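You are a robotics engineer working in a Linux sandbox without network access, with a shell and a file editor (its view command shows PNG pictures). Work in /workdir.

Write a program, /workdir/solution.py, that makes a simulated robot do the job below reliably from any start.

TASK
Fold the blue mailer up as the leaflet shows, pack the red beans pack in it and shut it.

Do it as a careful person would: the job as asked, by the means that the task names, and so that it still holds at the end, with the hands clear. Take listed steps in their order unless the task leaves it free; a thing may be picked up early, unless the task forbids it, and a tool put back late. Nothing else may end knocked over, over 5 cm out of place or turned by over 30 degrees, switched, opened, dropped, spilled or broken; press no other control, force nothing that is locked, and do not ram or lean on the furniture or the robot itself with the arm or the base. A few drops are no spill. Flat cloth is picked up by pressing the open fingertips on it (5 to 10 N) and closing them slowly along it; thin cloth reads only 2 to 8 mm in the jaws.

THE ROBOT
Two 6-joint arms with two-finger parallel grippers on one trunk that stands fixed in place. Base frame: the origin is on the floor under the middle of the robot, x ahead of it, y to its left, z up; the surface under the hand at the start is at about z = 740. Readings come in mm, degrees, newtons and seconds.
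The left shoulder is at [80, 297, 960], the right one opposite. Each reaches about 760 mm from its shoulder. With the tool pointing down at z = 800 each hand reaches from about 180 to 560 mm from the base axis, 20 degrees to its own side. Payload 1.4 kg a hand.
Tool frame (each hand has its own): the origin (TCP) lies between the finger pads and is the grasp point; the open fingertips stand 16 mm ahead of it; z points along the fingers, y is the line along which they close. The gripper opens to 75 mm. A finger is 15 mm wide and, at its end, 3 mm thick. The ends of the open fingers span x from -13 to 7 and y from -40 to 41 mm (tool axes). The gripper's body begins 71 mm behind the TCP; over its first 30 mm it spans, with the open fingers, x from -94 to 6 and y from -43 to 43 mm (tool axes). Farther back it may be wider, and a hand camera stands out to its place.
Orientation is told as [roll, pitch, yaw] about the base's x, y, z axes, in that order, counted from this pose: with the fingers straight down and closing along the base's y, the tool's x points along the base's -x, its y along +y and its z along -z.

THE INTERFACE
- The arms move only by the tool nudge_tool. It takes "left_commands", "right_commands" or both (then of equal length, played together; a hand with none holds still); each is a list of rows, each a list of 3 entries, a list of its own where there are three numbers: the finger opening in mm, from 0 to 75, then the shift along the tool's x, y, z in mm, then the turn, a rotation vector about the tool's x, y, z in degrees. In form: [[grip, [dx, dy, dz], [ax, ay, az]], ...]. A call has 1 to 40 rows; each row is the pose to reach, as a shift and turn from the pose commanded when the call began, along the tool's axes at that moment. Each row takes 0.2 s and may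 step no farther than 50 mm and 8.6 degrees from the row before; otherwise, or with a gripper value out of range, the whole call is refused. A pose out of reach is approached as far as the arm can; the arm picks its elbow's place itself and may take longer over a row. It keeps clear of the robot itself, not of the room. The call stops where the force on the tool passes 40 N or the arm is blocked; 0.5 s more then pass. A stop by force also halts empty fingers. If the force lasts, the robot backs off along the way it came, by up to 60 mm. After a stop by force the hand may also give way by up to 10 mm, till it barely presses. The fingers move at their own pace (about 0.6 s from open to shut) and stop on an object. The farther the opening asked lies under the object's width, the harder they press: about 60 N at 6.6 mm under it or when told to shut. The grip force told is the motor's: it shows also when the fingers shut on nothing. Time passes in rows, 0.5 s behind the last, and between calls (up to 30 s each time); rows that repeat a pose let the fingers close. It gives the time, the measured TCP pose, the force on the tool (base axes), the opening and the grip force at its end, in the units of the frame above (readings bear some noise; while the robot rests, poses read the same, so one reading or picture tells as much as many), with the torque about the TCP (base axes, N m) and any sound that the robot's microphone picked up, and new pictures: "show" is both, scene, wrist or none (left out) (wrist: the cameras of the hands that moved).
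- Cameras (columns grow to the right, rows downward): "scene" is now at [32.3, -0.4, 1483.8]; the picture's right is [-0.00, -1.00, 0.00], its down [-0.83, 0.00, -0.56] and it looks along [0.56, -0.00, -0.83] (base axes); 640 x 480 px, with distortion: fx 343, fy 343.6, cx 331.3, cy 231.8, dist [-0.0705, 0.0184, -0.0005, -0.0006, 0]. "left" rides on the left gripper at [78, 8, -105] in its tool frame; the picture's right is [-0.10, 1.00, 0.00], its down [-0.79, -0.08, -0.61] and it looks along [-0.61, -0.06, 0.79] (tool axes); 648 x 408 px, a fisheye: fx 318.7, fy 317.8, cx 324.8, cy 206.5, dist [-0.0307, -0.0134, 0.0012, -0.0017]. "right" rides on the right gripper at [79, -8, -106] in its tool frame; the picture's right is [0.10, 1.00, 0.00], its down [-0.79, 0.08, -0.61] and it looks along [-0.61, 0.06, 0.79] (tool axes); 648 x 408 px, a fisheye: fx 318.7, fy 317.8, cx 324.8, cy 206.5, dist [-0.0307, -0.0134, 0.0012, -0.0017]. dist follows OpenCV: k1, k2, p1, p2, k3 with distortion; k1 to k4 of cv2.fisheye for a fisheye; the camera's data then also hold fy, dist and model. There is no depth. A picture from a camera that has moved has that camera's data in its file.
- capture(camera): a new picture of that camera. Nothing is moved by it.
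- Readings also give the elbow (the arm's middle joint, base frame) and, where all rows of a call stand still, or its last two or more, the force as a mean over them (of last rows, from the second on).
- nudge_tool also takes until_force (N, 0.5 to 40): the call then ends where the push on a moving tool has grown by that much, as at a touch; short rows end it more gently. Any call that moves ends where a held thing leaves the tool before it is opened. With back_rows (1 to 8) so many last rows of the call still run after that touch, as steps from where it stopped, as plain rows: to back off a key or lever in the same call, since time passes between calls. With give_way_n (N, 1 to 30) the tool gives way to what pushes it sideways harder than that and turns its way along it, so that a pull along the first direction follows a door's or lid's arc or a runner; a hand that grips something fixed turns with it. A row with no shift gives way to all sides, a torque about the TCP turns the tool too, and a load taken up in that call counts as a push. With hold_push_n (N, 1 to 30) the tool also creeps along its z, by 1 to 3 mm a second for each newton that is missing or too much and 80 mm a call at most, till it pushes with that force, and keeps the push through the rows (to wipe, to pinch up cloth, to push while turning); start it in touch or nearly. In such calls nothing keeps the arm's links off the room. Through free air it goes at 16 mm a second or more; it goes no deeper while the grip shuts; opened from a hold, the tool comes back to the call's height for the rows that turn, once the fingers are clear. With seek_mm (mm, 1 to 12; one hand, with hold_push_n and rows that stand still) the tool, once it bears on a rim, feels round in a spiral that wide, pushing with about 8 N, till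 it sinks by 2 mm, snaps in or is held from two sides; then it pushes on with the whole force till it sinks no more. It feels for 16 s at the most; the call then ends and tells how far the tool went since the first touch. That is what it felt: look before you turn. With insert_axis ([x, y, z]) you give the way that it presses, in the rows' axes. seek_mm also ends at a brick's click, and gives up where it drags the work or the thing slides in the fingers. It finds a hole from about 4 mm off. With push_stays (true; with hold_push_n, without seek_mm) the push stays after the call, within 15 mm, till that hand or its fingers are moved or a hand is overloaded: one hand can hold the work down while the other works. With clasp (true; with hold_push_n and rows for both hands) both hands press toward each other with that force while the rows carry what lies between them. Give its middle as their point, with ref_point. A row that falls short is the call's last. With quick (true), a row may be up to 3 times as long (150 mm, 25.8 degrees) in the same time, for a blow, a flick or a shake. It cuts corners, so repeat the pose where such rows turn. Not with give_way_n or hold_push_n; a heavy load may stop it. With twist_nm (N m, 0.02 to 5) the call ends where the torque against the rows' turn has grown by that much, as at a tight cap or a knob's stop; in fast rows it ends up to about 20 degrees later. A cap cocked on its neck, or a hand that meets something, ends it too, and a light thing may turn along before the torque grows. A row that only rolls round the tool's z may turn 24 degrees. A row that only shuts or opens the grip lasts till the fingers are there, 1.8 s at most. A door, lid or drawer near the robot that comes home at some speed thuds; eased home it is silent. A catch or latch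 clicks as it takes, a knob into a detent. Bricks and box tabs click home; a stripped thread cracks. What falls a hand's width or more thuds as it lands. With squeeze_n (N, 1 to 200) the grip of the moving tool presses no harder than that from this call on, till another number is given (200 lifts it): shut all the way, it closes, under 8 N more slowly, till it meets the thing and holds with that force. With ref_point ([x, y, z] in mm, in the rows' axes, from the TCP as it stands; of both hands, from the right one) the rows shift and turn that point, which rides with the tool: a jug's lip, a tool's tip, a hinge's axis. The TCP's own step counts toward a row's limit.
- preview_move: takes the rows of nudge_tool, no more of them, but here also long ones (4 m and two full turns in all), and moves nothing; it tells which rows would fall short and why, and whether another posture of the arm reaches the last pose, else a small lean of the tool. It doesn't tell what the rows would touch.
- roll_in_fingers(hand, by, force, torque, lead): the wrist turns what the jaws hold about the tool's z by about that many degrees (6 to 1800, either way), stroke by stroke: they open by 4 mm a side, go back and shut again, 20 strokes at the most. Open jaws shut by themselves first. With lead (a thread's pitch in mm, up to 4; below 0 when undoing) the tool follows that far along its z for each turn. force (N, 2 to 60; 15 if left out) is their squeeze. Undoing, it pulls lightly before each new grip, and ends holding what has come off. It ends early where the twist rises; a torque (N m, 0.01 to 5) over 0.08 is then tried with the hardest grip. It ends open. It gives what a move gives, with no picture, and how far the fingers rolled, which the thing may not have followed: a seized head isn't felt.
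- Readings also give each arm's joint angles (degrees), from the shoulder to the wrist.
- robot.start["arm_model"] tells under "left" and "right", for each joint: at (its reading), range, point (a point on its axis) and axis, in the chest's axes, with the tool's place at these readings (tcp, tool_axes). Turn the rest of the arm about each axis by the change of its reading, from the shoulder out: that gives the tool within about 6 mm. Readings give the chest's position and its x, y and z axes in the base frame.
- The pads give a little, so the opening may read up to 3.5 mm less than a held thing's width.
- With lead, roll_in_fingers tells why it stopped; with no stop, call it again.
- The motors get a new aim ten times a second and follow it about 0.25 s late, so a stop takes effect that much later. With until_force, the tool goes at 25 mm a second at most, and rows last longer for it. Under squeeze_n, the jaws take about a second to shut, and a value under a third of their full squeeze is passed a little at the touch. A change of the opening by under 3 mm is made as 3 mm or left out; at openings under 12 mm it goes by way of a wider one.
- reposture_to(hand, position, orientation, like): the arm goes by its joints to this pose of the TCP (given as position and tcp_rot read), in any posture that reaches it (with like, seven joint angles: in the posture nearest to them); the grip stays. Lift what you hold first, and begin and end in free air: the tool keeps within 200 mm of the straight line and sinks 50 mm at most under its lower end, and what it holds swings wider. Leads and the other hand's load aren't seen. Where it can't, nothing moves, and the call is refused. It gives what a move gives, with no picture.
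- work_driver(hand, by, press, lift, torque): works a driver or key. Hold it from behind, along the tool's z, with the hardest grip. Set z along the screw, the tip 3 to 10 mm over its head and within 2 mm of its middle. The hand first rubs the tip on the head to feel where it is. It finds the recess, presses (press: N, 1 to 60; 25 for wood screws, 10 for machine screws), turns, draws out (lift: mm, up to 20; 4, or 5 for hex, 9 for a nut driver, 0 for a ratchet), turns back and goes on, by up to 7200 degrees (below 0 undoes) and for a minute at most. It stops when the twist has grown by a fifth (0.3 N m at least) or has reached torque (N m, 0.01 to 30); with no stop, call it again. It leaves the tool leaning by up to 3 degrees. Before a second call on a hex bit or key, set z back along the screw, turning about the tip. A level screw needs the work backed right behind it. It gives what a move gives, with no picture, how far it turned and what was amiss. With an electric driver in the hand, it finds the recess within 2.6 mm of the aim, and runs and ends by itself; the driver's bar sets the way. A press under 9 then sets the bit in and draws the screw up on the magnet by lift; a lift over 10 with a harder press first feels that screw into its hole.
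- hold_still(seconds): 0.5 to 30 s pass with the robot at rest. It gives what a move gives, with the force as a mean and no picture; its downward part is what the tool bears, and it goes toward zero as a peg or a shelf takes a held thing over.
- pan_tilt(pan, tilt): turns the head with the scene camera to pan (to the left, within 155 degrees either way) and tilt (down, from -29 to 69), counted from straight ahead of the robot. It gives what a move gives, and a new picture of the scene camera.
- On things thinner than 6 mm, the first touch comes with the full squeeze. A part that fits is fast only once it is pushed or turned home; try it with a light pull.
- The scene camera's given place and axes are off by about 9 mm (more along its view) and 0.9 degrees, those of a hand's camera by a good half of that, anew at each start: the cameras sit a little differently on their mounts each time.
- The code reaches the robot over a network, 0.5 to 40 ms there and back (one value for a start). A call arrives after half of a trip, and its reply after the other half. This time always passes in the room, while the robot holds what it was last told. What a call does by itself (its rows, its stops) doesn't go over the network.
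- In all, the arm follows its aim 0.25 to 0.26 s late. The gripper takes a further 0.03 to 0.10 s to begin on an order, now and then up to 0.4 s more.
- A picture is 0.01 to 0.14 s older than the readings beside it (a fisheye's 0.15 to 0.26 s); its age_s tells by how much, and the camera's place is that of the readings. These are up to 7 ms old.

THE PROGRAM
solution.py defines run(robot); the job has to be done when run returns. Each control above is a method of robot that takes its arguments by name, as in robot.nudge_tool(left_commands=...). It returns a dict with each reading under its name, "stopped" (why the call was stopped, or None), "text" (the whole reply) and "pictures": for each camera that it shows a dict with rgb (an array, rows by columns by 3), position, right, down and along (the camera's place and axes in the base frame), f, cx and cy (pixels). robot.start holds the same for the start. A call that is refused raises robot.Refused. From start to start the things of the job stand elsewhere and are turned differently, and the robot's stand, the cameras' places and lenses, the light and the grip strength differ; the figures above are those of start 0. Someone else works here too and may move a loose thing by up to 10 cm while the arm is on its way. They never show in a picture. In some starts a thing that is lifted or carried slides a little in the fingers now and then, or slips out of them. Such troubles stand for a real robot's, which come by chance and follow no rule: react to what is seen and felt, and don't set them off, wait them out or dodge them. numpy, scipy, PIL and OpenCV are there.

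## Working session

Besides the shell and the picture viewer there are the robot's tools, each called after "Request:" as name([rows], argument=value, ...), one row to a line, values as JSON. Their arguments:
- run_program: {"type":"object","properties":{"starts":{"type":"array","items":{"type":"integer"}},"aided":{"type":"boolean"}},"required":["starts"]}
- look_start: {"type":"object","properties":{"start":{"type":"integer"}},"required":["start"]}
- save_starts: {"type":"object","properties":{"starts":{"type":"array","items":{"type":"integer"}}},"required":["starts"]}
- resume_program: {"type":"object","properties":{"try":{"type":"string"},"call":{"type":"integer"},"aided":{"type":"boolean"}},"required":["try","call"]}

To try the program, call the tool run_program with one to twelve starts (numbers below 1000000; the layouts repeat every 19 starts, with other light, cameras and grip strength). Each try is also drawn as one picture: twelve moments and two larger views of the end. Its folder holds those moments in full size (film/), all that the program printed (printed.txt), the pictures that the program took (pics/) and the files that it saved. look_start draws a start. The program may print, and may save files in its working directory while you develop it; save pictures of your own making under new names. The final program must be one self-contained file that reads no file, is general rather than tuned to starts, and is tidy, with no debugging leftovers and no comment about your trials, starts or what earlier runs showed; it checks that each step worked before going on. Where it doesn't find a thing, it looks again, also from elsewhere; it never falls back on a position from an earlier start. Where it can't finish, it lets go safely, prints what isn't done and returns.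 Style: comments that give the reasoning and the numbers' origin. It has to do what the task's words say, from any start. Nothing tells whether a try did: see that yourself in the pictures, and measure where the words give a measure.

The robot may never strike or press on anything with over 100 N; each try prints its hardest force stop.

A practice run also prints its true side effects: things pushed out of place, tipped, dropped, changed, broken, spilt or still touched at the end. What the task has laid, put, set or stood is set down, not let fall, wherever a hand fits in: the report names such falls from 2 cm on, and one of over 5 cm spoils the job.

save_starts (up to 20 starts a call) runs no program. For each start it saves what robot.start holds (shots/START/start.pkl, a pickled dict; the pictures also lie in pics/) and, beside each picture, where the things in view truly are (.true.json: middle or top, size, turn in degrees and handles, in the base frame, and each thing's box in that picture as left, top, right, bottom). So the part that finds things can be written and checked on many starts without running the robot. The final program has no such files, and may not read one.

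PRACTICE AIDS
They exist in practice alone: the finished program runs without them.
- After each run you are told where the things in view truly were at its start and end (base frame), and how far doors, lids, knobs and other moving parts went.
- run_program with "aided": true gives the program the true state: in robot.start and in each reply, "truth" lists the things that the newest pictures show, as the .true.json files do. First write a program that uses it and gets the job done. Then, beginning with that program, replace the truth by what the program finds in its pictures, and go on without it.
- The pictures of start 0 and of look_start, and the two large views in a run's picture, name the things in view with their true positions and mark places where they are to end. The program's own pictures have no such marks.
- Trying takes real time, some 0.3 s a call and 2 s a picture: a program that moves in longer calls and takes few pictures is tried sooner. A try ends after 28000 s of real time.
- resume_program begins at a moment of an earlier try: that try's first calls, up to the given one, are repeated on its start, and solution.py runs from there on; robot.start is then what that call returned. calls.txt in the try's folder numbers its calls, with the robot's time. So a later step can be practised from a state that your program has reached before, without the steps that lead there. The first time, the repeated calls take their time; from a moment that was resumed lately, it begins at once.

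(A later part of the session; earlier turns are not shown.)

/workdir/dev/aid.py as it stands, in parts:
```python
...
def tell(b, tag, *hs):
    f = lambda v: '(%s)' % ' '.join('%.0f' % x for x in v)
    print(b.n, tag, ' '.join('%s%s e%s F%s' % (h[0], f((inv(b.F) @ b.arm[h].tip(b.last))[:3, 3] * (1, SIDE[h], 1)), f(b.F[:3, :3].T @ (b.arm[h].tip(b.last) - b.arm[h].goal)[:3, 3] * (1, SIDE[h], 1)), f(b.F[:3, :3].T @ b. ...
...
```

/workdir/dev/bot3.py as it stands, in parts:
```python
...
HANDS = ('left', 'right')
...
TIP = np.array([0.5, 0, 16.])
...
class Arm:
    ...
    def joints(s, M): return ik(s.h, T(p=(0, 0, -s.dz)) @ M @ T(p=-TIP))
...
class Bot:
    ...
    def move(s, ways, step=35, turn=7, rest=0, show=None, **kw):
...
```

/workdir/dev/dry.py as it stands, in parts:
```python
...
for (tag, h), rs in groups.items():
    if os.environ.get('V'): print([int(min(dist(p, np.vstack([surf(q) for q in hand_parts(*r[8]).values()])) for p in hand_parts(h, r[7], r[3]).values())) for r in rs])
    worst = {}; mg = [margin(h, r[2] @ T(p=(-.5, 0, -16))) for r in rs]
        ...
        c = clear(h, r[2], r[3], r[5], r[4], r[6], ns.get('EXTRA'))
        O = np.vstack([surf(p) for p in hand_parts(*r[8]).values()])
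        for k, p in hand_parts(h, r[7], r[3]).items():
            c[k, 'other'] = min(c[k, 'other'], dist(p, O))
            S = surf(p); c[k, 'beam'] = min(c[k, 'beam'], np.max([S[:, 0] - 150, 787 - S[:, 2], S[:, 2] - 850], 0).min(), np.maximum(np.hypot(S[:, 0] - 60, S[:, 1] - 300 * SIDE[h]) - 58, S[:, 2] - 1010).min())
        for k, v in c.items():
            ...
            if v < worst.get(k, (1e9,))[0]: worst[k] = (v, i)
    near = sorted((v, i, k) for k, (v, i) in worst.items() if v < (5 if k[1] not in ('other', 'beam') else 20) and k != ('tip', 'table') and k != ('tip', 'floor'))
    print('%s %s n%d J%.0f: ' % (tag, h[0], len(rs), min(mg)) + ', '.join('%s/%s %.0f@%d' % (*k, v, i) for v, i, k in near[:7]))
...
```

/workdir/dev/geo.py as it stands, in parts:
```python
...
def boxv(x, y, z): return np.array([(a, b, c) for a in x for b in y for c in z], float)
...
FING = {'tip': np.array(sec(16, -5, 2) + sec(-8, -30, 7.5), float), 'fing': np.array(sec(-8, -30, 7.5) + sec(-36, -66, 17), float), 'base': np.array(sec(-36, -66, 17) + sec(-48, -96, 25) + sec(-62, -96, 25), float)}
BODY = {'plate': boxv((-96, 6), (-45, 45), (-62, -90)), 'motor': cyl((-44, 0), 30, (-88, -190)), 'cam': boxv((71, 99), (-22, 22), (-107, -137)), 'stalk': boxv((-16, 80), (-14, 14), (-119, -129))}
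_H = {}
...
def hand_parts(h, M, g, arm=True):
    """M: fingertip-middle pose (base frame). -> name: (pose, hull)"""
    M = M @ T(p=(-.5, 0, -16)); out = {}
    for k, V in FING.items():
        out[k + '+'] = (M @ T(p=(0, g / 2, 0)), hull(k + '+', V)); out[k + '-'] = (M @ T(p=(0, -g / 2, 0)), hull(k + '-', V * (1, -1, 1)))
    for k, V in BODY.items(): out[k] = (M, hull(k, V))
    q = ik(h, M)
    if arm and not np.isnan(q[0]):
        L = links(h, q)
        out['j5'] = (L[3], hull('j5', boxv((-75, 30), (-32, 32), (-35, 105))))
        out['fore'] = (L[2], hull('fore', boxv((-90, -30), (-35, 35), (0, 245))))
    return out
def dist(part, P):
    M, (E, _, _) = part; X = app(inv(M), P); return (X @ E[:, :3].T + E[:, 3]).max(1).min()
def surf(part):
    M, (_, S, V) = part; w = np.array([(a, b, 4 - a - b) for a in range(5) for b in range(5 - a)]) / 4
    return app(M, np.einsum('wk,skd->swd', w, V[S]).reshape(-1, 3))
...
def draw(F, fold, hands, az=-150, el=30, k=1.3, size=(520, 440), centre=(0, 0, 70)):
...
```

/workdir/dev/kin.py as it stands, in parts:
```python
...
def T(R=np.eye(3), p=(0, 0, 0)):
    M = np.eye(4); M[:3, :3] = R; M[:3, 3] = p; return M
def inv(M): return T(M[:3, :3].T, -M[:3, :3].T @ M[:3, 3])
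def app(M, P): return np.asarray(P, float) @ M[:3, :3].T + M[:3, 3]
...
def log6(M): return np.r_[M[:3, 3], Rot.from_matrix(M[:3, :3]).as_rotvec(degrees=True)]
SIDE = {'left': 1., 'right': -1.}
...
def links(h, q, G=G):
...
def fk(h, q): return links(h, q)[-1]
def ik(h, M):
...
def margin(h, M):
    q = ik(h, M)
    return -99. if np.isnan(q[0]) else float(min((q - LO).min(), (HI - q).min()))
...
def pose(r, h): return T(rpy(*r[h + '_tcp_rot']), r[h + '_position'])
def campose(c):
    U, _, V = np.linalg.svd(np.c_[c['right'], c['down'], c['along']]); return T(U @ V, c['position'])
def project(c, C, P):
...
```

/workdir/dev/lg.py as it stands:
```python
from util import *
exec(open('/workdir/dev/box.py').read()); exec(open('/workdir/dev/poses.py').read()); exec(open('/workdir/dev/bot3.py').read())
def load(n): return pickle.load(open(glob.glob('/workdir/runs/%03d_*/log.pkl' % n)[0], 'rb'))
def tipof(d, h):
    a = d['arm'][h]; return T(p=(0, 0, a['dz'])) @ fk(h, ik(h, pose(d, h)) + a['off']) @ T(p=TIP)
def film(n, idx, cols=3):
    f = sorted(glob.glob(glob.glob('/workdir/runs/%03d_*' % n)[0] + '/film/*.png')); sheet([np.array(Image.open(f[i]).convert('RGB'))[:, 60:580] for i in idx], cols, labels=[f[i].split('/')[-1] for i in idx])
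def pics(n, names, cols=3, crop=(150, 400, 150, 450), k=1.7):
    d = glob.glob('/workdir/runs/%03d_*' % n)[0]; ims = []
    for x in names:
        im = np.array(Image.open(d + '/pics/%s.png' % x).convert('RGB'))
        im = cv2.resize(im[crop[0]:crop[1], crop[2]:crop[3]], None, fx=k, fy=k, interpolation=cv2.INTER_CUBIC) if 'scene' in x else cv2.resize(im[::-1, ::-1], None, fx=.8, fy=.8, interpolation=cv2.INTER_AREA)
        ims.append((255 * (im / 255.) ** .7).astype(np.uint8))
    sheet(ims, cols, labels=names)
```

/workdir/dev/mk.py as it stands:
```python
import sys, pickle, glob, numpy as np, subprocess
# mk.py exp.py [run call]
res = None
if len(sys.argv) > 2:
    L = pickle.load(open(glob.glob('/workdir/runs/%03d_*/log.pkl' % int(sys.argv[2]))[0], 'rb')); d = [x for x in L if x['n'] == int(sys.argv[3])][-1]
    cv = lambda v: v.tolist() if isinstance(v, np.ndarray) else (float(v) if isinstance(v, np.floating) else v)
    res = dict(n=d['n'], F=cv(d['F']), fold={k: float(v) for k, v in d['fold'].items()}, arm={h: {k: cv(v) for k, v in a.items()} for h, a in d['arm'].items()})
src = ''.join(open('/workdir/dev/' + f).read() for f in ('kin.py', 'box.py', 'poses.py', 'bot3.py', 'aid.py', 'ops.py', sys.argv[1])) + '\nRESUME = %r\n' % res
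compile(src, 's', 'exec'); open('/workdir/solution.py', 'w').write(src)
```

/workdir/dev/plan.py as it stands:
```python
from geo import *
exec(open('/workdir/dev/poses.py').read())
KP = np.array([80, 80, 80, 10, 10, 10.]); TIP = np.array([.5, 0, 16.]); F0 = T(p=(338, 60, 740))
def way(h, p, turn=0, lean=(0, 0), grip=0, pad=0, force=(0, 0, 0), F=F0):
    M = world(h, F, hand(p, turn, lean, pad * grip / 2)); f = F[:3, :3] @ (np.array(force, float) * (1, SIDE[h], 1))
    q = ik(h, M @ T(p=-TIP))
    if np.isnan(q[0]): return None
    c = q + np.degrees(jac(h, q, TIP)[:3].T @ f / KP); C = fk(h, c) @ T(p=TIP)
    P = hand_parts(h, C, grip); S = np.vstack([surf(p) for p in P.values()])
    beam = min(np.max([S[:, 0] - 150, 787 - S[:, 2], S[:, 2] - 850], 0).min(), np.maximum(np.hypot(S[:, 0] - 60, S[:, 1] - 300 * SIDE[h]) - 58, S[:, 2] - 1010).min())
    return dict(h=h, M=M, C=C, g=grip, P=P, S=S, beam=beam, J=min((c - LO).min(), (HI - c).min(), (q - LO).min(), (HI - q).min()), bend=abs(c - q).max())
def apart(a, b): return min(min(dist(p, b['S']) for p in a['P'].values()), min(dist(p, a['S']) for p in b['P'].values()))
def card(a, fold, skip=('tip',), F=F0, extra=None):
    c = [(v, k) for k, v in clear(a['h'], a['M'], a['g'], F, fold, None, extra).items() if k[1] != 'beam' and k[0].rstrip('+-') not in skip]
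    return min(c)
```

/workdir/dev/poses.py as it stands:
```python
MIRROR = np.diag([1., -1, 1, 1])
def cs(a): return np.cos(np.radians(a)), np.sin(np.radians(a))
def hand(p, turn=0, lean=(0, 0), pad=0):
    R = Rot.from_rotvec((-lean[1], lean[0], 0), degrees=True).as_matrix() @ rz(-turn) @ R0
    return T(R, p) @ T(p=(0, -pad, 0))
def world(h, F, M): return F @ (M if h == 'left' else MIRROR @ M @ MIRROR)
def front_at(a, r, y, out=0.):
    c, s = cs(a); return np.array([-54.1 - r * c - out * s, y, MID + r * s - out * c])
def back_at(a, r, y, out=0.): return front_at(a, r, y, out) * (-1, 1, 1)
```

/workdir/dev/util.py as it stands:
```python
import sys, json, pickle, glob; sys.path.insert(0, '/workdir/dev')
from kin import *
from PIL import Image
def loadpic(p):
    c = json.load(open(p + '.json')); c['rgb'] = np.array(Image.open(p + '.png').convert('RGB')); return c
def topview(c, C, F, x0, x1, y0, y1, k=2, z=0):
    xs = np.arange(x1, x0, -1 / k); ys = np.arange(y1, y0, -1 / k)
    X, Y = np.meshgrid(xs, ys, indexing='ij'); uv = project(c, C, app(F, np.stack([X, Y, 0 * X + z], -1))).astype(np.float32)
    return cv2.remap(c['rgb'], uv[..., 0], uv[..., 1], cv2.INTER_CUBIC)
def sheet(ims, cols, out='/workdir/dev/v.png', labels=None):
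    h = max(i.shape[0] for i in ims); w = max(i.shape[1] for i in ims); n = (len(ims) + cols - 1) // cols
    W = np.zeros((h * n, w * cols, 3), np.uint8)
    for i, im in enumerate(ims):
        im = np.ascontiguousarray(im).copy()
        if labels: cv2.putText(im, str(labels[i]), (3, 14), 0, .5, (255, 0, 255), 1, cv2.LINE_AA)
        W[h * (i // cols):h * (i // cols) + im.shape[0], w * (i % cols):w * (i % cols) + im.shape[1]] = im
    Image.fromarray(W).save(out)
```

```bash
cd /workdir/dev
python3 - <<'EOF'
from plan import *
from lg import load
def mk(h,M,g):
    P=hand_parts(h,M@T(p=TIP),g); return dict(P=P,S=np.vstack([surf(p) for p in P.values()]))
def who(a,b): return min((round(dist(p,surf(q))),k,l) for k,p in a['P'].items() for l,q in b['P'].items())
for n,calls in ((19,(11,12)),(21,(12,13)),(22,(11,12)),(24,(15,16)),(18,(13,14,15))):
  for d in load(n):
    if d['n'] in calls:
        c={h:mk(h,d['arm'][h]['cmd'],d['arm'][h]['grip']) for h in SIDE}; m={h:mk(h,pose(d,h),d['arm'][h]['grip']) for h in SIDE}
        print(n,d['n'],'cc',who(c['left'],c['right']),'cm',who(c['left'],m['right']),'mc',who(m['left'],c['right']),'mm',who(m['left'],m['right']))
EOF
```

```text
19 11 cc (9, 'base+', 'j5') cm (1, 'base+', 'stalk') mc (34, 'j5', 'fore') mm (18, 'base+', 'cam')
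19 12 cc (-13, 'j5', 'fore') cm (-6, 'j5', 'fore') mc (34, 'j5', 'fore') mm (18, 'base+', 'cam')
21 12 cc (23, 'plate', 'fore') cm (3, 'base+', 'cam') mc (42, 'base+', 'cam') mm (10, 'base+', 'cam')
21 13 cc (12, 'plate', 'fore') cm (9, 'base+', 'cam') mc (17, 'plate', 'fore') mm (7, 'base+', 'cam')
22 11 cc (26, 'j5', 'fore') cm (-8, 'base+', 'cam') mc (40, 'base+', 'cam') mm (14, 'base+', 'cam')
22 12 cc (17, 'plate', 'fore') cm (13, 'base+', 'cam') mc (25, 'plate', 'fore') mm (6, 'base+', 'cam')
24 15 cc (30, 'fing+', 'fore') cm (30, 'tip+', 'plate') mc (28, 'fing+', 'fore') mm (30, 'tip+', 'plate')
24 16 cc (49, 'base+', 'fore') cm (51, 'base+', 'cam') mc (50, 'plate', 'fore') mm (38, 'base+', 'cam')
18 13 cc (27, 'plate', 'fore') cm (28, 'fing+', 'plate') mc (29, 'plate', 'fore') mm (30, 'fing+', 'plate')
18 14 cc (24, 'base+', 'j5') cm (19, 'tip+', 'plate') mc (25, 'base+', 'fore') mm (20, 'fing+', 'plate')
18 15 cc (14, 'plate', 'j5') cm (18, 'fing+', 'plate') mc (16, 'plate', 'j5') mm (21, 'fing+', 'plate')
```

```bash
cd /workdir/dev; python3 - <<'EOF'
from plan import *
from lg import load
d=[d for d in load(24) if d['n']==16][-1]
H=[(h,d['arm'][h]['cmd']@T(p=TIP),d['arm'][h]['grip']) for h in SIDE]
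ims=[draw(d['F'],{},H,az,el,k=.75,size=(400,420),centre=(-60,0,190)) for az,el in ((-180,10),(-90,10),(180,85))]
f=sorted(glob.glob('/workdir/runs/024_start18/film/*.png')); ims.append(np.array(Image.open(f[11]).convert('RGB'))[30:450,100:500])
sheet(ims,4); print([ik(h,d['arm'][h]['cmd']) for h in SIDE])
EOF
```

```text
[array([ 57. ,  15.6, 119.6,  40.7,  96. , -31.9]), array([36.5, 69.9, 79.3, 31.1, 66.6,  7.7])]
```

View /workdir/dev/v.png

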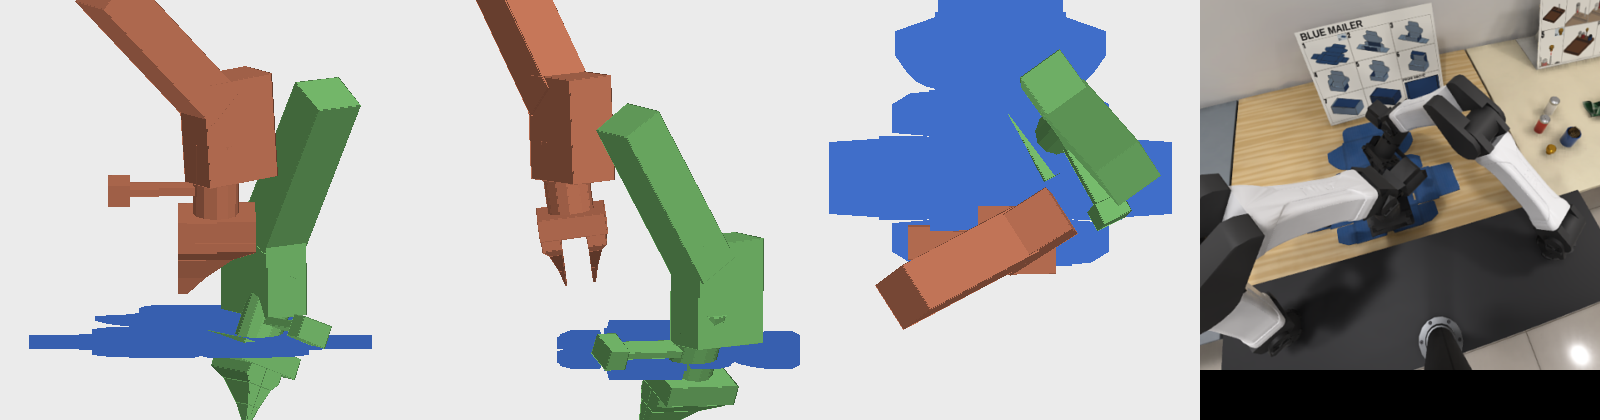

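```bash
cd /workdir/dev; cat > over.py <<'EOF'
from plan import *
from lg import load
def overlay(d, crop, k=2.2):
    c=d['pictures']['scene']; C=campose(c); im=cv2.resize((255*(c['rgb']/255.)**.6).astype(np.uint8),None,fx=k,fy=k,interpolation=cv2.INTER_CUBIC)
    for h in SIDE:
        for n,(X,(_,S,V)) in hand_parts(h,pose(d,h)@T(p=TIP),d[h+'_opening']).items():
            uv=(project(c,C,app(X,V))+.5)*k-.5; cv2.polylines(im,[cv2.convexHull(uv.astype(np.float32)).astype(np.int32)],True,(255,0,0) if h=='left' else (0,255,0),1,cv2.LINE_AA)
    return im[int(crop[0]*k):int(crop[1]*k),int(crop[2]*k):int(crop[3]*k)]
if __name__=='__main__':
    a=[d for d in load(22) if 'scene' in d.get('pictures',{})][-1]; b=[d for d in load(21) if 'scene' in d.get('pictures',{}) and d['n']==31][-1]
    sheet([overlay(a,(110,440,130,520),2),overlay(b,(110,440,130,520),2)],2)
EOF
python3 over.py
```

```text
(no output)
```

View /workdir/dev/v.png

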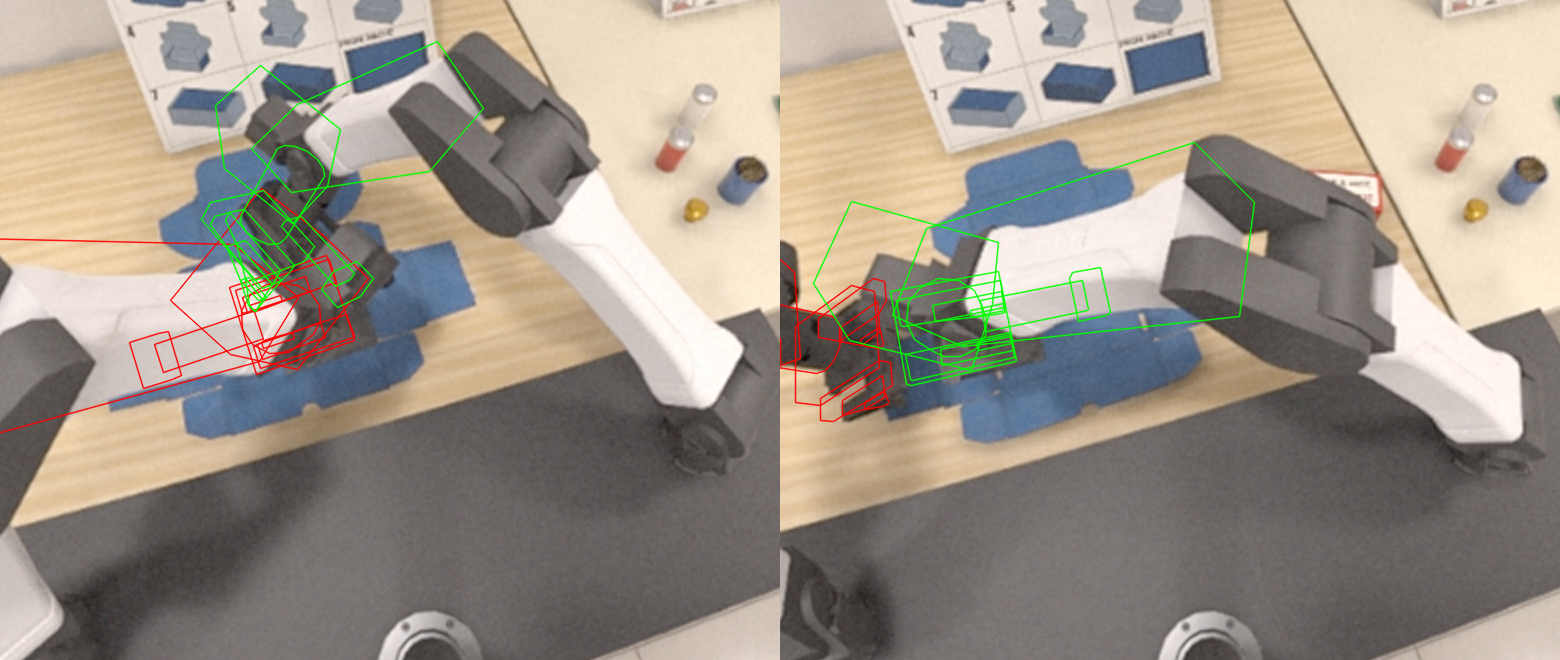

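```bash
cd /workdir/dev; cat > e8.py <<'EOF'
import re
def probe(b, h, M, g):
    v = log6(inv(b.arm[h].cmd) @ fk(h, b.arm[h].joints(M) - b.arm[h].off))
    t = b.r.preview_move(**{h + '_commands': [[g, v[:3].tolist(), v[3:].tolist()]]})['text']; m = re.search(r'short by ([\d.]+)', t)
    return '%3.0f' % float(m.group(1)) if m else '  .'
def grid(b):
    for z in (10, 30, 50, 70, 90, 120, 160):
        print(z, ' | '.join(''.join(probe(b, 'left', b.at('left', (x, y, z), 90, (-8, 0), 36, -1)[0], 36) for x in (-120, -105, -90, -75, -60)) for y in (25, 55)))
def work(b):
    at = lambda p: b.at('left', p, 90, (-8, 0), 36, -1)
    b.move({'left': [at((-110, 25, 40)), at((-120, 25, 30))]}); tell(b, 'back', *HANDS); grid(b)
    b.move({'right': [b.at('right', (36, -15, 5), 30, (14, 42), force=(0, 0, -2))]}); tell(b, 'light', *HANDS); grid(b)
EOF
python3 mk.py e8.py 24 15
```

```text
(no output)
```

Request:
resume_program(try="024_start18", call=15, aided=false)

```text
start 18: the program ran to its end; ended at 35 s after 142 calls; force stops 0; side effects: kit box is still touched; picture: runs/026_start18/film.png
truly, at the start (base frame, mm): blue mailer middle [321.0, 96.0, 741.0], turned -74.0 degrees; red beans pack middle [412.0, -306.0, 758.0], turned -111.0 degrees; blue mailer inside top [325.0, 97.0, 743.0], turned -74.0 degrees; carrying knob middle [332.0, -491.0, 755.0], turned -90.0 degrees; blue mailer left outer wall middle [287.0, 221.0, 741.0], turned to -0.0 degrees (shut 90.0, open 0.0); toothpick cup middle [352.0, -571.0, 774.0], turned -90.0 degrees; blue mailer front wall middle [239.0, 73.0, 741.0], turned to 0.0 degrees (shut 90.0, open 0.0); blue mailer left front ear middle [209.0, 188.0, 741.0], turned to -0.0 degrees (shut 90.0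, open 0.0); blue mailer back wall middle [404.0, 119.0, 741.0], turned to -0.0 degrees (shut 90.0, open 0.0); blue mailer left back ear middle [371.0, 233.0, 741.0], turned to 0.0 degrees (shut 90.0, open 0.0); blue mailer left wall top middle [277.0, 255.0, 741.0], turned to 0.0 degrees (shut 90.0, open 0.0); cayenne shaker middle [422.0, -501.0, 774.0], turned -90.0 degrees; blue mailer left inner wall middle [268.0, 288.0, 741.0], turned to 0.0 degrees (shut 90.0, open 0.0); blue mailer right outer wall middle [356.0, -29.0, 741.0], turned to -0.0 degrees (shut 90.0, open 0.0); blue mailer lid middle [485.0, 141.0, 741.0], turned to -0.0 degrees (shut 90.0, open 0.0); blue mailer left lid wing middle [455.0, 247.0, 741.0], turned to 0.0 degrees (shut 90.0, open 0.0)
truly, at the end (base frame, mm): blue mailer middle [338.0, 61.0, 741.0], turned -89.0 degrees; blue mailer inside top [342.0, 61.0, 743.0], turned -89.0 degrees; blue mailer back wall middle [423.0, 62.0, 742.0], turned to 0.0 degrees (shut 90.0, open 0.0); blue mailer front wall middle [252.0, 60.0, 742.0], turned to 0.3 degrees (shut 90.0, open 0.0); blue mailer left front ear middle [252.0, 179.0, 742.0], turned to 0.0 degrees (shut 90.0, open 0.0); blue mailer right back ear middle [423.0, -57.0, 742.0], turned to 0.0 degrees (shut 90.0, open 0.0); blue mailer left back ear middle [420.0, 181.0, 742.0], turned to 0.1 degrees (shut 90.0, open 0.0); blue mailer lid middle [507.0, 63.0, 742.0], turned to -0.0 degrees (shut 90.0, open 0.0); blue mailer right outer wall middle [339.0, -69.0, 742.0], turned to 0.0 degrees (shut 90.0, open 0.0); blue mailer left outer wall middle [336.0, 191.0, 742.0], turned to 0.1 degrees (shut 90.0, open 0.0); blue mailer right front ear middle [255.0, -59.0, 742.0],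 turned to 0.0 degrees (shut 90.0, open 0.0); blue mailer right wall top middle [340.0, -104.0, 742.0], turned to 0.1 degrees (shut 90.0, open 0.0); blue mailer right lid wing middle [509.0, -47.0, 742.0], turned to 0.0 degrees (shut 90.0, open 0.0); blue mailer left wall top middle [336.0, 226.0, 742.0], turned to 0.1 degrees (shut 90.0, open 0.0); blue mailer left lid wing middle [506.0, 174.0, 742.0], turned to 0.0 degrees (shut 90.0, open 0.0); blue mailer right inner wall middle [340.0, -138.0, 742.0], turned to -0.0 degrees (shut 90.0, open 0.0)
truly, parts that move: blue mailer left outer wall turns from 90 (shut) to 0 (open) degrees: -0 at the start, -0 to 0.1 on the way, 0.1 at the end; blue mailer front wall turns from 90 (shut) to 0 (open) degrees: 0 at the start, 0 to 0.4 on the way, 0.3 at the end; blue mailer left front ear turns from 90 (shut) to 0 (open) degrees: -0 at the start, -0 to -0 on the way, 0 at the end; blue mailer back wall turns from 90 (shut) to 0 (open) degrees: -0 at the start, -0 to -0 on the way, 0 at the end; blue mailer left back ear turns from 90 (shut) to 0 (open) degrees: 0 at the start, 0 to 0.1 on the way, 0.1 at the end; blue mailer left wall top turns from 90 (shut) to 0 (open) degrees: 0 at the start, 0 to 0.1 on the way, 0.1 at the end; blue mailer left inner wall turns from 90 (shut) to 0 (open) degrees: 0 at the start, 0 to 0 on the way, 0 at the end; blue mailer right outer wall turns from 90 (shut) to 0 (open) degrees: -0 at the start, -0 to -0 on the way, 0 at the end
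16 back l(-101 27 33) e(1 2 0) F(-0 2 2) r(27 -6 -3) e(-9 9 -8) F(2 -0 25) | 
10   .  .  .  .  . |   .  .  .  .  .
30   .  .  .  .  . |   .  .  .  .  .
50   .  .  .  .  . |   .  .  .  .  .
70   .  .  8 18 24 |   .  .  .  .  .
90   . 13 24 33 42 |   .  .  .  .  .
120   . 35 47 58 65 |   .  .  .  .  .
160   . 61 81 91 99 |   .  .  .  .  .
17 light l(-102 27 32) e(0 2 -1) F(1 -0 1) r(31 -11 4) e(-5 4 -1) F(2 1 3) | 
10   .  .  .  .  . |   .  .  .  .  .
30   .  .  .  .  . |   .  .  .  .  .
50   .  .  .  .  . |   .  .  .  .  .
70   .  .  .  .  . |   .  .  .  .  .
90   .  .  .  .  . |   .  .  .  .  .
120   .  .  5  .  . |   .  .  .  .  .
160   . 22 44 48 44 |   .  .  .  .  .
real 16
```

```bash
cd /workdir/dev; python3 - <<'EOF'
from plan import *
from lg import load
L=load(26)
def mk(h,M,g):
    P=hand_parts(h,M,g); return dict(P=P)
def who(a,b): return sorted((round(dist(p,surf(q))),k,l) for k,p in a['P'].items() for l,q in b['P'].items())[:4]
for n,pts in ((16,((-90,25,70),(-105,25,90),(-60,25,50),(-60,55,160))),(17,((-90,25,120),(-60,25,120),(-105,25,140)))):
    d=[d for d in L if d['n']==n][-1]; R=mk('right',d['arm']['right']['cmd']@T(p=TIP),0); Fi=inv(d['F'])
    print('right cmd links',[tuple(np.round(app(Fi,X[:3,3])).astype(int).tolist()) for X in links('right',ik('right',d['arm']['right']['cmd']))[2:]], 'cam',app(Fi@d['arm']['right']['cmd'],(85,0,-122)))
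    for p in pts:
        M=world('left',d['F'],hand(p,90,(-8,0),-18)); print(n,p,who(mk('left',M,36),R))
    print('left links',[tuple(np.round(app(Fi,X[:3,3])).astype(int).tolist()) for X in links('left',ik('left',M@T(p=-TIP)))[2:]])
EOF
```

```text
right cmd links [(-66, -200, 311), (77, -97, 131), (77, -97, 57), (77, -97, 57), (-1, -65, -93)] cam [ -46.5 -145.    23.8]
16 (-90, 25, 70) [(44, 'plate', 'fore'), (47, 'fing+', 'fore'), (48, 'j5', 'fore'), (52, 'base+', 'fore')]
16 (-105, 25, 90) [(49, 'base+', 'fore'), (49, 'plate', 'fore'), (57, 'j5', 'fore'), (61, 'fing+', 'fore')]
16 (-60, 25, 50) [(30, 'base+', 'fore'), (30, 'plate', 'fore'), (35, 'j5', 'fore'), (42, 'plate', 'j5')]
16 (-60, 55, 160) [(35, 'fing+', 'fore'), (49, 'base+', 'fore'), (49, 'j5', 'fore'), (49, 'plate', 'fore')]
left links [(-235, 197, 481), (-72, 16, 417), (-68, 10, 343), (-68, 10, 343), (-44, 54, 178)]
right cmd links [(-77, -210, 343), (93, -88, 201), (107, -78, 130), (107, -78, 130), (31, 5, -1)] cam [ -17.5 -108.    82.8]
17 (-90, 25, 120) [(46, 'plate', 'fore'), (50, 'j5', 'fore'), (54, 'j5', 'j5'), (56, 'fing+', 'fore')]
17 (-60, 25, 120) [(32, 'plate', 'fore'), (34, 'base+', 'fore'), (35, 'j5', 'fore'), (41, 'fing+', 'fore')]
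17 (-105, 25, 140) [(49, 'base+', 'fore'), (49, 'plate', 'fore'), (59, 'j5', 'fore'), (63, 'fing+', 'fore')]
left links [(-241, 187, 480), (-115, -15, 397), (-113, -20, 323), (-113, -20, 323), (-89, 24, 158)]
```

```bash
cd /workdir/dev
cat > e8.py <<'EOF'
def work(b):
    rng = np.random.default_rng(1); data = []; b.F = T(p=(338, 60, 740)); h = 'left'
    def rand(h, lo, hi):
        while 1:
            w = b.at(h, rng.uniform(lo, hi), rng.uniform(-10, 100), (rng.uniform(-30, 30), rng.uniform(-10, 60)), 0)
            if margin(h, w[0] @ T(p=-TIP)) > 6: return w
    b.move({'left': [b.at('left', (-40, 330, 220), 45, (-10, 20), 0)]})
    for k in range(16):
        while 1:
            w = rand('right', (-60, -40, 50), (120, 120, 110))
            if w[0][0, 3] - 170 * w[0][0, 2] > 260: break
        try: b.move({'right': [(w[0], (0, 75)[k % 2], w[2])], 'left': [b.at('left', (-40, 330, 220), 45, (-10, 20), (0, 75)[k // 2 % 2])]}, rest=2)
        except Trouble as e: print(e); break
        for j in range(150):
            M = rand(h, (-120, -260, -30), (160, 80, 200))[0]; A = T(p=(rng.uniform(-60, 60), rng.uniform(150, 260), rng.uniform(0, 120))) @ M
            if margin(h, A @ T(p=-TIP)) < 3: continue
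            rows = [X @ T(p=-TIP) for X in (A, M)]; g = b.arm[h].grip
            t = b.r.preview_move(left_commands=[[g, v[:3].tolist(), v[3:].tolist()] for v in (log6(inv(b.arm[h].cmd) @ X) for X in rows)])['text']
            data.append((rows, g, b.arm['right'].cmd, b.arm['right'].grip, t))
    pickle.dump(data, open('probe.pkl', 'wb')); print(len(data))
EOF
python3 mk.py e8.py 18 8
```

```text
(no output)
```

Request:
resume_program(try="018_start18", call=8, aided=false)

```text
start 18: the program ran to its end; ended at 74 s after 2089 calls; force stops 0; side effects: none; picture: runs/027_start18/film.png
truly, at the start (base frame, mm): blue mailer middle [321.0, 96.0, 741.0], turned -74.0 degrees; red beans pack middle [412.0, -306.0, 758.0], turned -111.0 degrees; blue mailer inside top [325.0, 97.0, 743.0], turned -74.0 degrees; carrying knob middle [332.0, -491.0, 755.0], turned -90.0 degrees; blue mailer left outer wall middle [287.0, 221.0, 741.0], turned to -0.0 degrees (shut 90.0, open 0.0); toothpick cup middle [352.0, -571.0, 774.0], turned -90.0 degrees; blue mailer front wall middle [239.0, 73.0, 741.0], turned to 0.0 degrees (shut 90.0, open 0.0); blue mailer left front ear middle [209.0, 188.0, 741.0], turned to -0.0 degrees (shut 90.0, open 0.0); blue mailer back wall middle [404.0, 119.0, 741.0], turned to -0.0 degrees (shut 90.0, open 0.0); blue mailer left back ear middle [371.0, 233.0, 741.0], turned to 0.0 degrees (shut 90.0, open 0.0); blue mailer left wall top middle [277.0, 255.0, 741.0], turned to 0.0 degrees (shut 90.0, open 0.0); cayenne shaker middle [422.0, -501.0, 774.0], turned -90.0 degrees; blue mailer left inner wall middle [268.0, 288.0, 741.0], turned to 0.0 degrees (shut 90.0, open 0.0); blue mailer right outer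 wall middle [356.0, -29.0, 741.0], turned to -0.0 degrees (shut 90.0, open 0.0); blue mailer lid middle [485.0, 141.0, 741.0], turned to -0.0 degrees (shut 90.0, open 0.0); blue mailer left lid wing middle [455.0, 247.0, 741.0], turned to 0.0 degrees (shut 90.0, open 0.0)
truly, at the end (base frame, mm): blue mailer middle [336.0, 61.0, 742.0], turned -89.0 degrees; red beans pack middle [412.0, -306.0, 758.0], turned -111.0 degrees; blue mailer inside top [340.0, 61.0, 743.0], turned -89.0 degrees; blue mailer front wall middle [250.0, 59.0, 742.0], turned to 0.0 degrees (shut 90.0, open 0.0); blue mailer back wall middle [421.0, 63.0, 741.0], turned to -0.0 degrees (shut 90.0, open 0.0); blue mailer right front ear middle [254.0, -59.0, 742.0], turned to 0.0 degrees (shut 90.0, open 0.0); blue mailer right outer wall middle [338.0, -69.0, 741.0], turned to -0.0 degrees (shut 90.0, open 0.0); blue mailer left front ear middle [249.0, 178.0, 742.0], turned to 0.0 degrees (shut 90.0, open 0.0); blue mailer left outer wall middle [333.0, 191.0, 741.0], turned to -0.0 degrees (shut 90.0, open 0.0); blue mailer right back ear middle [422.0, -56.0, 742.0], turned to 0.0 degrees (shut 90.0, open 0.0); blue mailer right wall top middle [339.0, -104.0, 742.0], turned to 0.1 degrees (shut 90.0, open 0.0); blue mailer left back ear middle [417.0, 182.0, 742.0], turned to 0.0 degrees (shut 90.0, open 0.0); blue mailer left wall top middle [332.0, 226.0, 742.0], turned to 0.1 degrees (shut 90.0, open 0.0); blue mailer lid middle [505.0, 65.0, 741.0], turned to 0.0 degrees (shut 90.0, open 0.0); blue mailer right inner wall middle [340.0, -138.0, 742.0], turned to -0.0 degrees (shut 90.0, open 0.0); blue mailer left inner wall middle [332.0, 260.0, 742.0], turned to 0.0 degrees (shut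 90.0, open 0.0)
truly, parts that move: blue mailer left outer wall turns from 90 (shut) to 0 (open) degrees: -0 at the start, -0 to -0 on the way, -0 at the end; blue mailer front wall turns from 90 (shut) to 0 (open) degrees: 0 at the start, 0 to 0 on the way, 0 at the end; blue mailer left front ear turns from 90 (shut) to 0 (open) degrees: -0 at the start, -0 to -0 on the way, 0 at the end; blue mailer back wall turns from 90 (shut) to 0 (open) degrees: -0 at the start, -0 to -0 on the way, -0 at the end; blue mailer left back ear turns from 90 (shut) to 0 (open) degrees: 0 at the start, 0 to 0 on the way, 0 at the end; blue mailer left wall top turns from 90 (shut) to 0 (open) degrees: 0 at the start, 0 to 0.1 on the way, 0.1 at the end; blue mailer left inner wall turns from 90 (shut) to 0 (open) degrees: 0 at the start, 0 to 0 on the way, 0 at the end; blue mailer right outer wall turns from 90 (shut) to 0 (open) degrees: -0 at the start, -0 to -0 on the way, -0 at the end
2072
real 258
```

```bash
cd /workdir/dev; python3 - <<'EOF'
import pickle,re,collections
D=pickle.load(open('/workdir/runs/027_start18/probe.pkl','rb'))
c=collections.Counter(); ex={}
for rows,g,R,gr,t in D:
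    k=re.sub(r'-?[\d.]+','N',t)[:150]; c[k]+=1; ex[k]=t
for k,n in c.most_common(8): print(n, ex[k][:420].replace('\n',' // '))
EOF
```

```text
910 left hand would fall short: row 2 (row 2: the arm would meet the other arm; short by 46.0 mm and 0.0 degrees; no clear posture reaches the last pose from here; it does with the tool turned by [-26.0, -14.0, 3.0] degrees about the base axes)
841 every row is in reach
151 left hand would fall short: row 1, 2 (row 1: the arm would meet the other arm; short by 24.0 mm and 1.0 degrees; no clear posture reaches the last pose from here)
54 left hand would fall short: row 2 (row 2: the arm would meet the robot's body; short by 179.0 mm and 0.0 degrees; no clear posture reaches the last pose from here; it does with the tool turned by [17.0, 25.0, -1.0] degrees about the base axes)
41 left hand would fall short: row 1, 2 (row 1: the arm would meet the robot's body; short by 76.0 mm and 6.0 degrees; no clear posture reaches the last pose from here; it does with the tool turned by [-9.0, 11.0, -5.0] degrees about the base axes)
26 left hand would fall short: row 1, 2 (row 1: the arm would meet the robot's body; short by 60.0 mm and 11.0 degrees; another posture of the arm reaches the last pose)
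19 left hand would fall short: row 2 (row 2: the arm would meet the other arm; short by 174.0 mm and 0.0 degrees; another posture of the arm reaches the last pose)
18 left hand would fall short: row 1, 2 (row 1: the arm would meet the other arm; short by 81.0 mm and 4.0 degrees; another posture of the arm reaches the last pose)
```

```bash
cd /workdir/dev; cat > capfit.py <<'EOF'
from util import *
import re
from scipy.optimize import least_squares
D=pickle.load(open('/workdir/runs/027_start18/probe.pkl','rb')); B=[]; Fr=[]; Body=[]; rng=np.random.default_rng(0)
def fr(h,M,g):
    q=ik(h,M)
    if np.isnan(q[0]): return None
    L=links(h,q); t=L[6]
    return np.array([L[1],L[2],L[3],L[4],t,t@T(p=(0,g/2,0)),t@T(p=(0,-g/2,0))@np.diag([1.,-1,1,1])])
for (A,M),g,R,gr,t in D:
    r=fr('right',R,gr); l=np.linalg.norm((M-A)[:3,3]); on=lambda s: T(p=(M-A)[:3,3]*s)@A
    m=re.search(r'row 2 \(row 2: the arm would meet the (other arm|robot.s body); short by ([\d.]+) mm and 0.0',t)
    if m:
        s=1-float(m.group(2))/l; x=fr('left',on(s),g)
        if x is not None and s>.02:
            (B if m.group(1)=='other arm' else Body).append((x,r))
            y=fr('left',on(max(0,s-rng.uniform(5,40)/l)),g)
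            if y is not None: Fr.append((y,r))
    elif 'every row' in t: Fr+= [(fr('left',on(s),g),r) for s in (1,rng.uniform(.6,1))]
Fr=[f for f in Fr if f[0] is not None]; B=np.array(B); Fr=np.array(Fr); Body=np.array(Body)
def segd(a,b,c,d):
    u,v,w=b-a,d-c,a-c; A=(u*u).sum(-1)+1e-9; Bb=(u*v).sum(-1); C=(v*v).sum(-1)+1e-9; Dd=(u*w).sum(-1); E=(v*w).sum(-1)
    s=np.clip((Bb*E-C*Dd)/(A*C-Bb*Bb+1e-9),0,1); t=np.clip((Bb*s+E)/C,0,1); s=np.clip((Bb*t-Dd)/A,0,1)
    return np.linalg.norm(w+s[...,None]*u-t[...,None]*v,axis=-1)
def ends(X,link,P): return np.einsum('...ij,...j->...i',X[...,:3,:3],P[...,:3])+X[...,:3,3], np.einsum('...ij,...j->...i',X[...,:3,:3],P[...,3:6])+X[...,:3,3]
def expand(link): return np.array([(i,l) for i,k in enumerate(link) for l in ((5,6) if k==5 else (k,))])
def alld(S,link,P):
    e=expand(link); Q=P[e[:,0]]; a,b=ends(S[:,0][:,e[:,1]],0,Q); c,d=ends(S[:,1][:,e[:,1]],0,Q)
    return segd(a[:,:,None],b[:,:,None],c[:,None],d[:,None])-Q[:,6][:,None]-Q[:,6][None],e
def fit(link,P,its=14):
    P0=P.copy(); S=np.concatenate([B,Fr]); nb=len(B)
    for it in range(its):
        d,e=alld(S,link,P); k=d.reshape(len(S),-1).argmin(1); dm=d.reshape(len(S),-1).min(1); i,j=np.divmod(k,len(e))
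        use=np.r_[np.arange(nb),nb+np.where(dm[nb:]<0)[0]]; n=np.arange(len(use)); XL=S[use,0][n,e[i[use],1]]; XR=S[use,1][n,e[j[use],1]]; ii,jj=e[i[use],0],e[j[use],0]
        f=lambda p,q: segd(*ends(XL,0,p),*ends(XR,0,q))-p[:,6]-q[:,6]
        r=f(P[ii],P[jj]); J=np.zeros((len(use),P.size))
        for c in range(7):
            dd=np.eye(7)[c]*.01; np.add.at(J,(n,ii*7+c),(f(P[ii]+dd,P[jj])-r)/.01); np.add.at(J,(n,jj*7+c),(f(P[ii],P[jj]+dd)-r)/.01)
        w=1/np.sqrt(1+(r/max(2,12-it))**2); P=P-np.linalg.solve(J.T@(J*w[:,None])+.25*np.eye(P.size),J.T@(w*r)+.002*(P-P0).ravel()).reshape(P.shape)
    d,e=alld(S,link,P); k=d.reshape(len(S),-1).argmin(1); dm=d.reshape(len(S),-1).min(1); i,j=np.divmod(k,len(e))
    print('boundary pct',np.percentile(dm[:nb],[1,5,25,50,75,95,99]),'free<-3:',(dm[nb:]<-3).sum(),'of',len(Fr))
    for c in range(len(P)):
        m=(e[i[:nb],0]==c)|(e[j[:nb],0]==c); print(link[c],P[c],m.sum(),'%.1f'%np.abs(dm[:nb][m]).mean() if m.any() else '')
    return P,dm
if __name__=='__main__':
    C=[(0,0,0,30,0,0,240,50),(1,-30,0,10,-50,0,60,70),(1,-60,0,60,-60,0,230,45),(2,0,0,0,-40,0,70,42),(3,0,0,-10,0,0,40,42),(4,-44,0,-170,-44,0,-95,38),(4,-44,-35,-76,-44,35,-76,35),(4,-80,-30,-76,-80,30,-76,22),(4,-8,-30,-76,-8,30,-76,22),(4,85,-10,-122,85,10,-122,30),(4,-10,0,-124,70,0,-124,18),(5,0,3,10,-10,10,-55,14),(5,-10,5,0,-80,12,-55,16)]
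    link=[c[0] for c in C]; P=np.array([c[1:] for c in C],float); print(len(B),len(Fr),len(Body))
    P,dm=fit(link,P,25); pickle.dump((link,P),open('caps.pkl','wb'))
EOF
time python3 capfit.py
```

```text
915 2659 62
boundary pct [-8.5 -6.3 -1.5  0.3  2.6  7.1 11.3] free<-3: 12 of 2659
0 [-30.8 -18.6  35.2  11.7  25.9 226.3  28.8] 4 1.9
1 [-29.7  27.3   2.4 -57.4  32.2  25.7  53.2] 21 2.4
1 [-56.  -14.   60.7 -66.   16.4 254.6  35.4] 208 2.8
2 [  7.4 -14.1 -16.  -69.6   1.6  72.2  34. ] 563 3.4
3 [-27.5   8.2 -25.   -4.7   0.3   7.7  32.1] 77 2.6
4 [ -66.3  -18.5 -161.6  -41.3    8.9  -94.6    1.5] 14 0.9
4 [-49.2 -45.3 -84.4 -43.8  48.2 -88.8   1. ] 68 2.1
4 [-92.5 -43.8 -77.5 -97.6  36.4 -80.8   1.7] 162 2.6
4 [ -8.2 -67.1 -75.2   7.   44.3 -80.1   0.2] 41 2.4
4 [  93.3  -55.7 -126.2   85.6   18.  -124.1    0.8] 21 3.5
4 [ -14.4    3.9 -111.8   77.1    1.8 -131.5    1.9] 25 2.1
5 [  6.5  -8.9  27.3  -7.4  33.6 -61.3   0.8] 110 2.4
5 [ -6.8   5.8   2.9 -97.1  23.3 -57.9   0.9] 334 2.3
real	0m4.522s
user	0m6.742s
sys	0m0.453s
```

```bash
cd /workdir/dev; python3 - <<'EOF'
s=open('capfit.py').read()
s=s.replace("    return np.array([L[1],L[2],L[3],L[4],t,t@T(p=(0,g/2,0)),t@T(p=(0,-g/2,0))@np.diag([1.,-1,1,1])])","    m=np.diag([1.,-SIDE[h],1,1])\n    return np.array([L[1]@m,L[2]@m,L[3]@m,L[4]@m,t@m,t@T(p=(0,g/2,0)),t@T(p=(0,-g/2,0))@np.diag([1.,-1,1,1])])")
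a=s.index("    C=[(0,0"); b=s.index("    link=[c[0]")
s=s[:a]+"""    C=[(0,0,0,30,0,0,240,40),(1,-30,20,0,-55,25,30,55),(1,-60,0,60,-60,0,250,36),(2,0,0,-10,-65,0,72,34),(2,0,20,0,0,20,72,25),(2,-60,20,60,-60,-20,80,25),(3,-20,0,-20,0,0,10,32),(4,-44,0,-170,-44,0,-95,20),(4,-95,-45,-85,-95,45,-85,2),(4,5,-45,-80,5,45,-80,2),(4,-95,45,-80,5,45,-80,2),(4,-95,-45,-80,5,-45,-80,2),(4,90,-20,-124,90,20,-124,8),(4,-10,0,-124,70,0,-124,5),(5,6,2,16,6,25,-60,1),(5,-5,2,16,-97,23,-55,1)]
"""+s[b:]
open('capfit.py','w').write(s)
open('caps.py','w').write("from util import *\n"+s[s.index("def fr("):s.index("for (A,M)")]+s[s.index("def segd"):s.index("def fit")]+"""LINK,CAPS=pickle.load(open('/workdir/dev/caps.pkl','rb')); NAMES=['upper','elbow','fore','l4','l4b','l4c','l5','motor','plW','plC','pl+','pl-','cam','stalk','finC','finW']
def iksep(ML,gL,MR,gR):
    a,b=fr('left',ML,gL),fr('right',MR,gR)
    if a is None or b is None: return -99,'',''
    d,e=alld(np.array([[a,b]]),LINK,CAPS); i,j=np.unravel_index(d[0].argmin(),d[0].shape); return round(d[0].min()),NAMES[e[i,0]],NAMES[e[j,0]]
""")
EOF
python3 capfit.py; python3 - <<'EOF'
from caps import *
from lg import load
for n,calls in ((19,(11,12)),(21,(12,13)),(22,(11,12)),(24,(15,16)),(18,(13,14,15))):
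  for d in load(n):
    if d['n'] in calls: a=d['arm']; print(n,d['n'],iksep(a['left']['cmd'],a['left']['grip'],a['right']['cmd'],a['right']['grip']))
EOF
```

```text
915 2659 62
boundary pct [-5.9 -3.9 -1.2  0.1  1.8  5.1 10.4] free<-3: 4 of 2659
0 [-12.  -11.7  31.5   2.6  17.6 233.8  36.2] 5 1.6
1 [-22.4  38.9  -3.  -55.5  42.7  30.   42.9] 21 1.2
1 [-74.1 -18.5  61.  -51.7  -7.2 251.8  47.8] 63 2.7
2 [-20.3   7.5 -17.3 -75.3   9.6  83.1  21.7] 343 2.1
2 [-3.6 11.4 -4.2 -2.3 -0.6 42.3 40.7] 218 1.8
2 [-75.5  10.9  56.3 -73.8 -25.1  71.7  22.4] 270 2.5
3 [-17.9   0.8  -1.4   1.5  -2.    8.4  31.8] 65 2.0
4 [ -48.3    2.4 -170.7  -44.9    4.7  -73.9    1. ] 22 1.0
4 [-92.4 -40.8 -78.2 -96.5  41.  -83.    1.1] 96 2.4
4 [  2.4 -45.  -78.9   4.1  46.4 -83.6   0.3] 36 1.3
4 [-90.1  46.1 -77.2   0.3  43.5 -83.6   0.8] 95 2.1
4 [-83.5 -42.6 -77.5   1.8 -46.5 -83.1   1.6] 29 1.7
4 [ 102.8  -32.4 -121.1   85.7   17.3 -126.4    1.8] 22 1.8
4 [ -11.3    2.8 -118.7   62.3    0.3 -142.8    1.4] 18 1.0
5 [  8.5  -8.8  31.8   5.   34.3 -59.3   0.8] 104 1.9
5 [  2.4  -4.1  16.9 -96.1  26.6 -57.9   0.6] 350 2.0
19 11 (-1, 'l4c', 'fore')
19 12 (-36, 'l4', 'fore')
21 12 (11, 'l4c', 'fore')
21 13 (3, 'l4c', 'fore')
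22 11 (24, 'l4c', 'fore')
22 12 (-1, 'l4c', 'elbow')
24 15 (20, 'l4c', 'elbow')
24 16 (-5, 'l4c', 'elbow')
18 13 (20, 'l4c', 'elbow')
18 14 (22, 'finW', 'l4b')
18 15 (12, 'l4', 'fore')
```

```bash
cd /workdir/dev
python3 - <<'EOF'
s=open('dry.py').read()
s=s.replace("from geo import *","from geo import *\nfrom caps import iksep")
s=s.replace("        O = np.vstack([surf(p) for p in hand_parts(*r[8]).values()])\n","        A, B = (r[7] @ T(p=(-.5, 0, -16)), r[3]), (r[8][1] @ T(p=(-.5, 0, -16)), r[8][2]); v = iksep(*A, *B) if h == 'left' else iksep(*B, *A); c[v[1] + '-' + v[2], 'other'] = v[0]\n")
s=s.replace("            c[k, 'other'] = min(c[k, 'other'], dist(p, O))\n","")
s='\n'.join(l for l in s.split('\n') if "os.environ.get('V')" not in l)
s=s.replace("(5 if k[1] not in ('other', 'beam') else 20)","{'other': 24, 'beam': 20}.get(k[1], 5)")
open('dry.py','w').write(s)
s=open('geo.py').read()
s=s.replace("boxv((-75, 30), (-32, 32), (-35, 105))","np.vstack([boxv((-30, 30), (-30, 30), (-30, 105)), boxv((-75, -30), (-22, 22), (40, 100))])").replace("boxv((-90, -30), (-35, 35), (0, 245))","boxv((-85, -35), (-25, 25), (0, 245))").replace("'cam': boxv((71, 99), (-22, 22), (-107, -137))","'cam': boxv((68, 104), (-26, 26), (-104, -142))")
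open('geo.py','w').write(s)
s=open('plan.py').read()
s=s.replace("from geo import *","from geo import *\nfrom caps import iksep")
s=s.replace("def apart(a, b): return min(min(dist(p, b['S']) for p in a['P'].values()), min(dist(p, a['S']) for p in b['P'].values()))","""def apart(a, b):
    if a['h'] == 'right': a, b = b, a
    for x in (a, b):
        if 'PG' not in x: x['PG'] = hand_parts(x['h'], x['M'], x['g']); x['SG'] = np.vstack([surf(p) for p in x['PG'].values()])
    return iksep(a['C'] @ T(p=-TIP), a['g'], b['C'] @ T(p=-TIP), b['g'])[0], min(min(dist(p, b['SG']) for p in a['PG'].values()), min(dist(p, a['SG']) for p in b['PG'].values()))""")
open('plan.py','w').write(s)
EOF
python3 - <<'EOF'
from plan import *
import itertools
for yp in (25,-25,-60):
    def arc(a,H,V,lo=0,dz=1):
        return way('left',front_at(a,62.6,yp)-(0,0,dz),90,(-8,lo),36,-1,(H,0,V))
    W=[arc(0,5,-3),arc(21,10,2),arc(35,9,1,5,10),arc(60,7,0,15,13),arc(40,0,0,15,-10)]; w0=way('left',(-122,yp,0),90,(-8,0),36,-1)
    print(yp,'beam %.0f J %.0f'%(w0['beam'],w0['J']))
    res=[]
    for x,dy,t,lx,ly in itertools.product((34,),(0,15),(0,30,60,90),(5,15,25),(20,30,40,50)):
        H=way('right',(x,-yp+dy,3),t,(lx,ly),0,0,(-2,0,-30))
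        if H is None or H['J']<8: continue
        res.append((*np.min([apart(H,w) for w in W],0),x,dy,t,lx,ly,H['bend'],H['J']))
    for r in sorted([r for r in res if r[0]>24 and r[1]>18],key=lambda r:r[7])[:4]: print('  ',np.array(r))
EOF
```

```text
25 beam 25 J 46
   [30.  25.  34.  15.  30.   5.  50.  18.3 45.4]
-25 beam 25 J 58
   [25.  48.9 34.  15.  60.  15.  40.  17.1 46.3]
   [29.  25.  34.  15.  30.   5.  50.  19.7 42.8]
   [32.  55.6 34.  15.  60.  15.  50.  20.4 37.4]
   [27.  57.2 34.  15.  90.  25.  50.  21.4 32.2]
-60 beam 25 J 57
   [26.  48.9 34.  15.  60.  15.  40.  17.3 45.7]
   [27.  45.5 34.  15.  90.  15.  50.  19.  36.8]
   [27.  23.5 34.  15.  30.  15.  40.  20.1 45.5]
   [32.  25.  34.  15.  30.   5.  50.  20.6 41. ]
```

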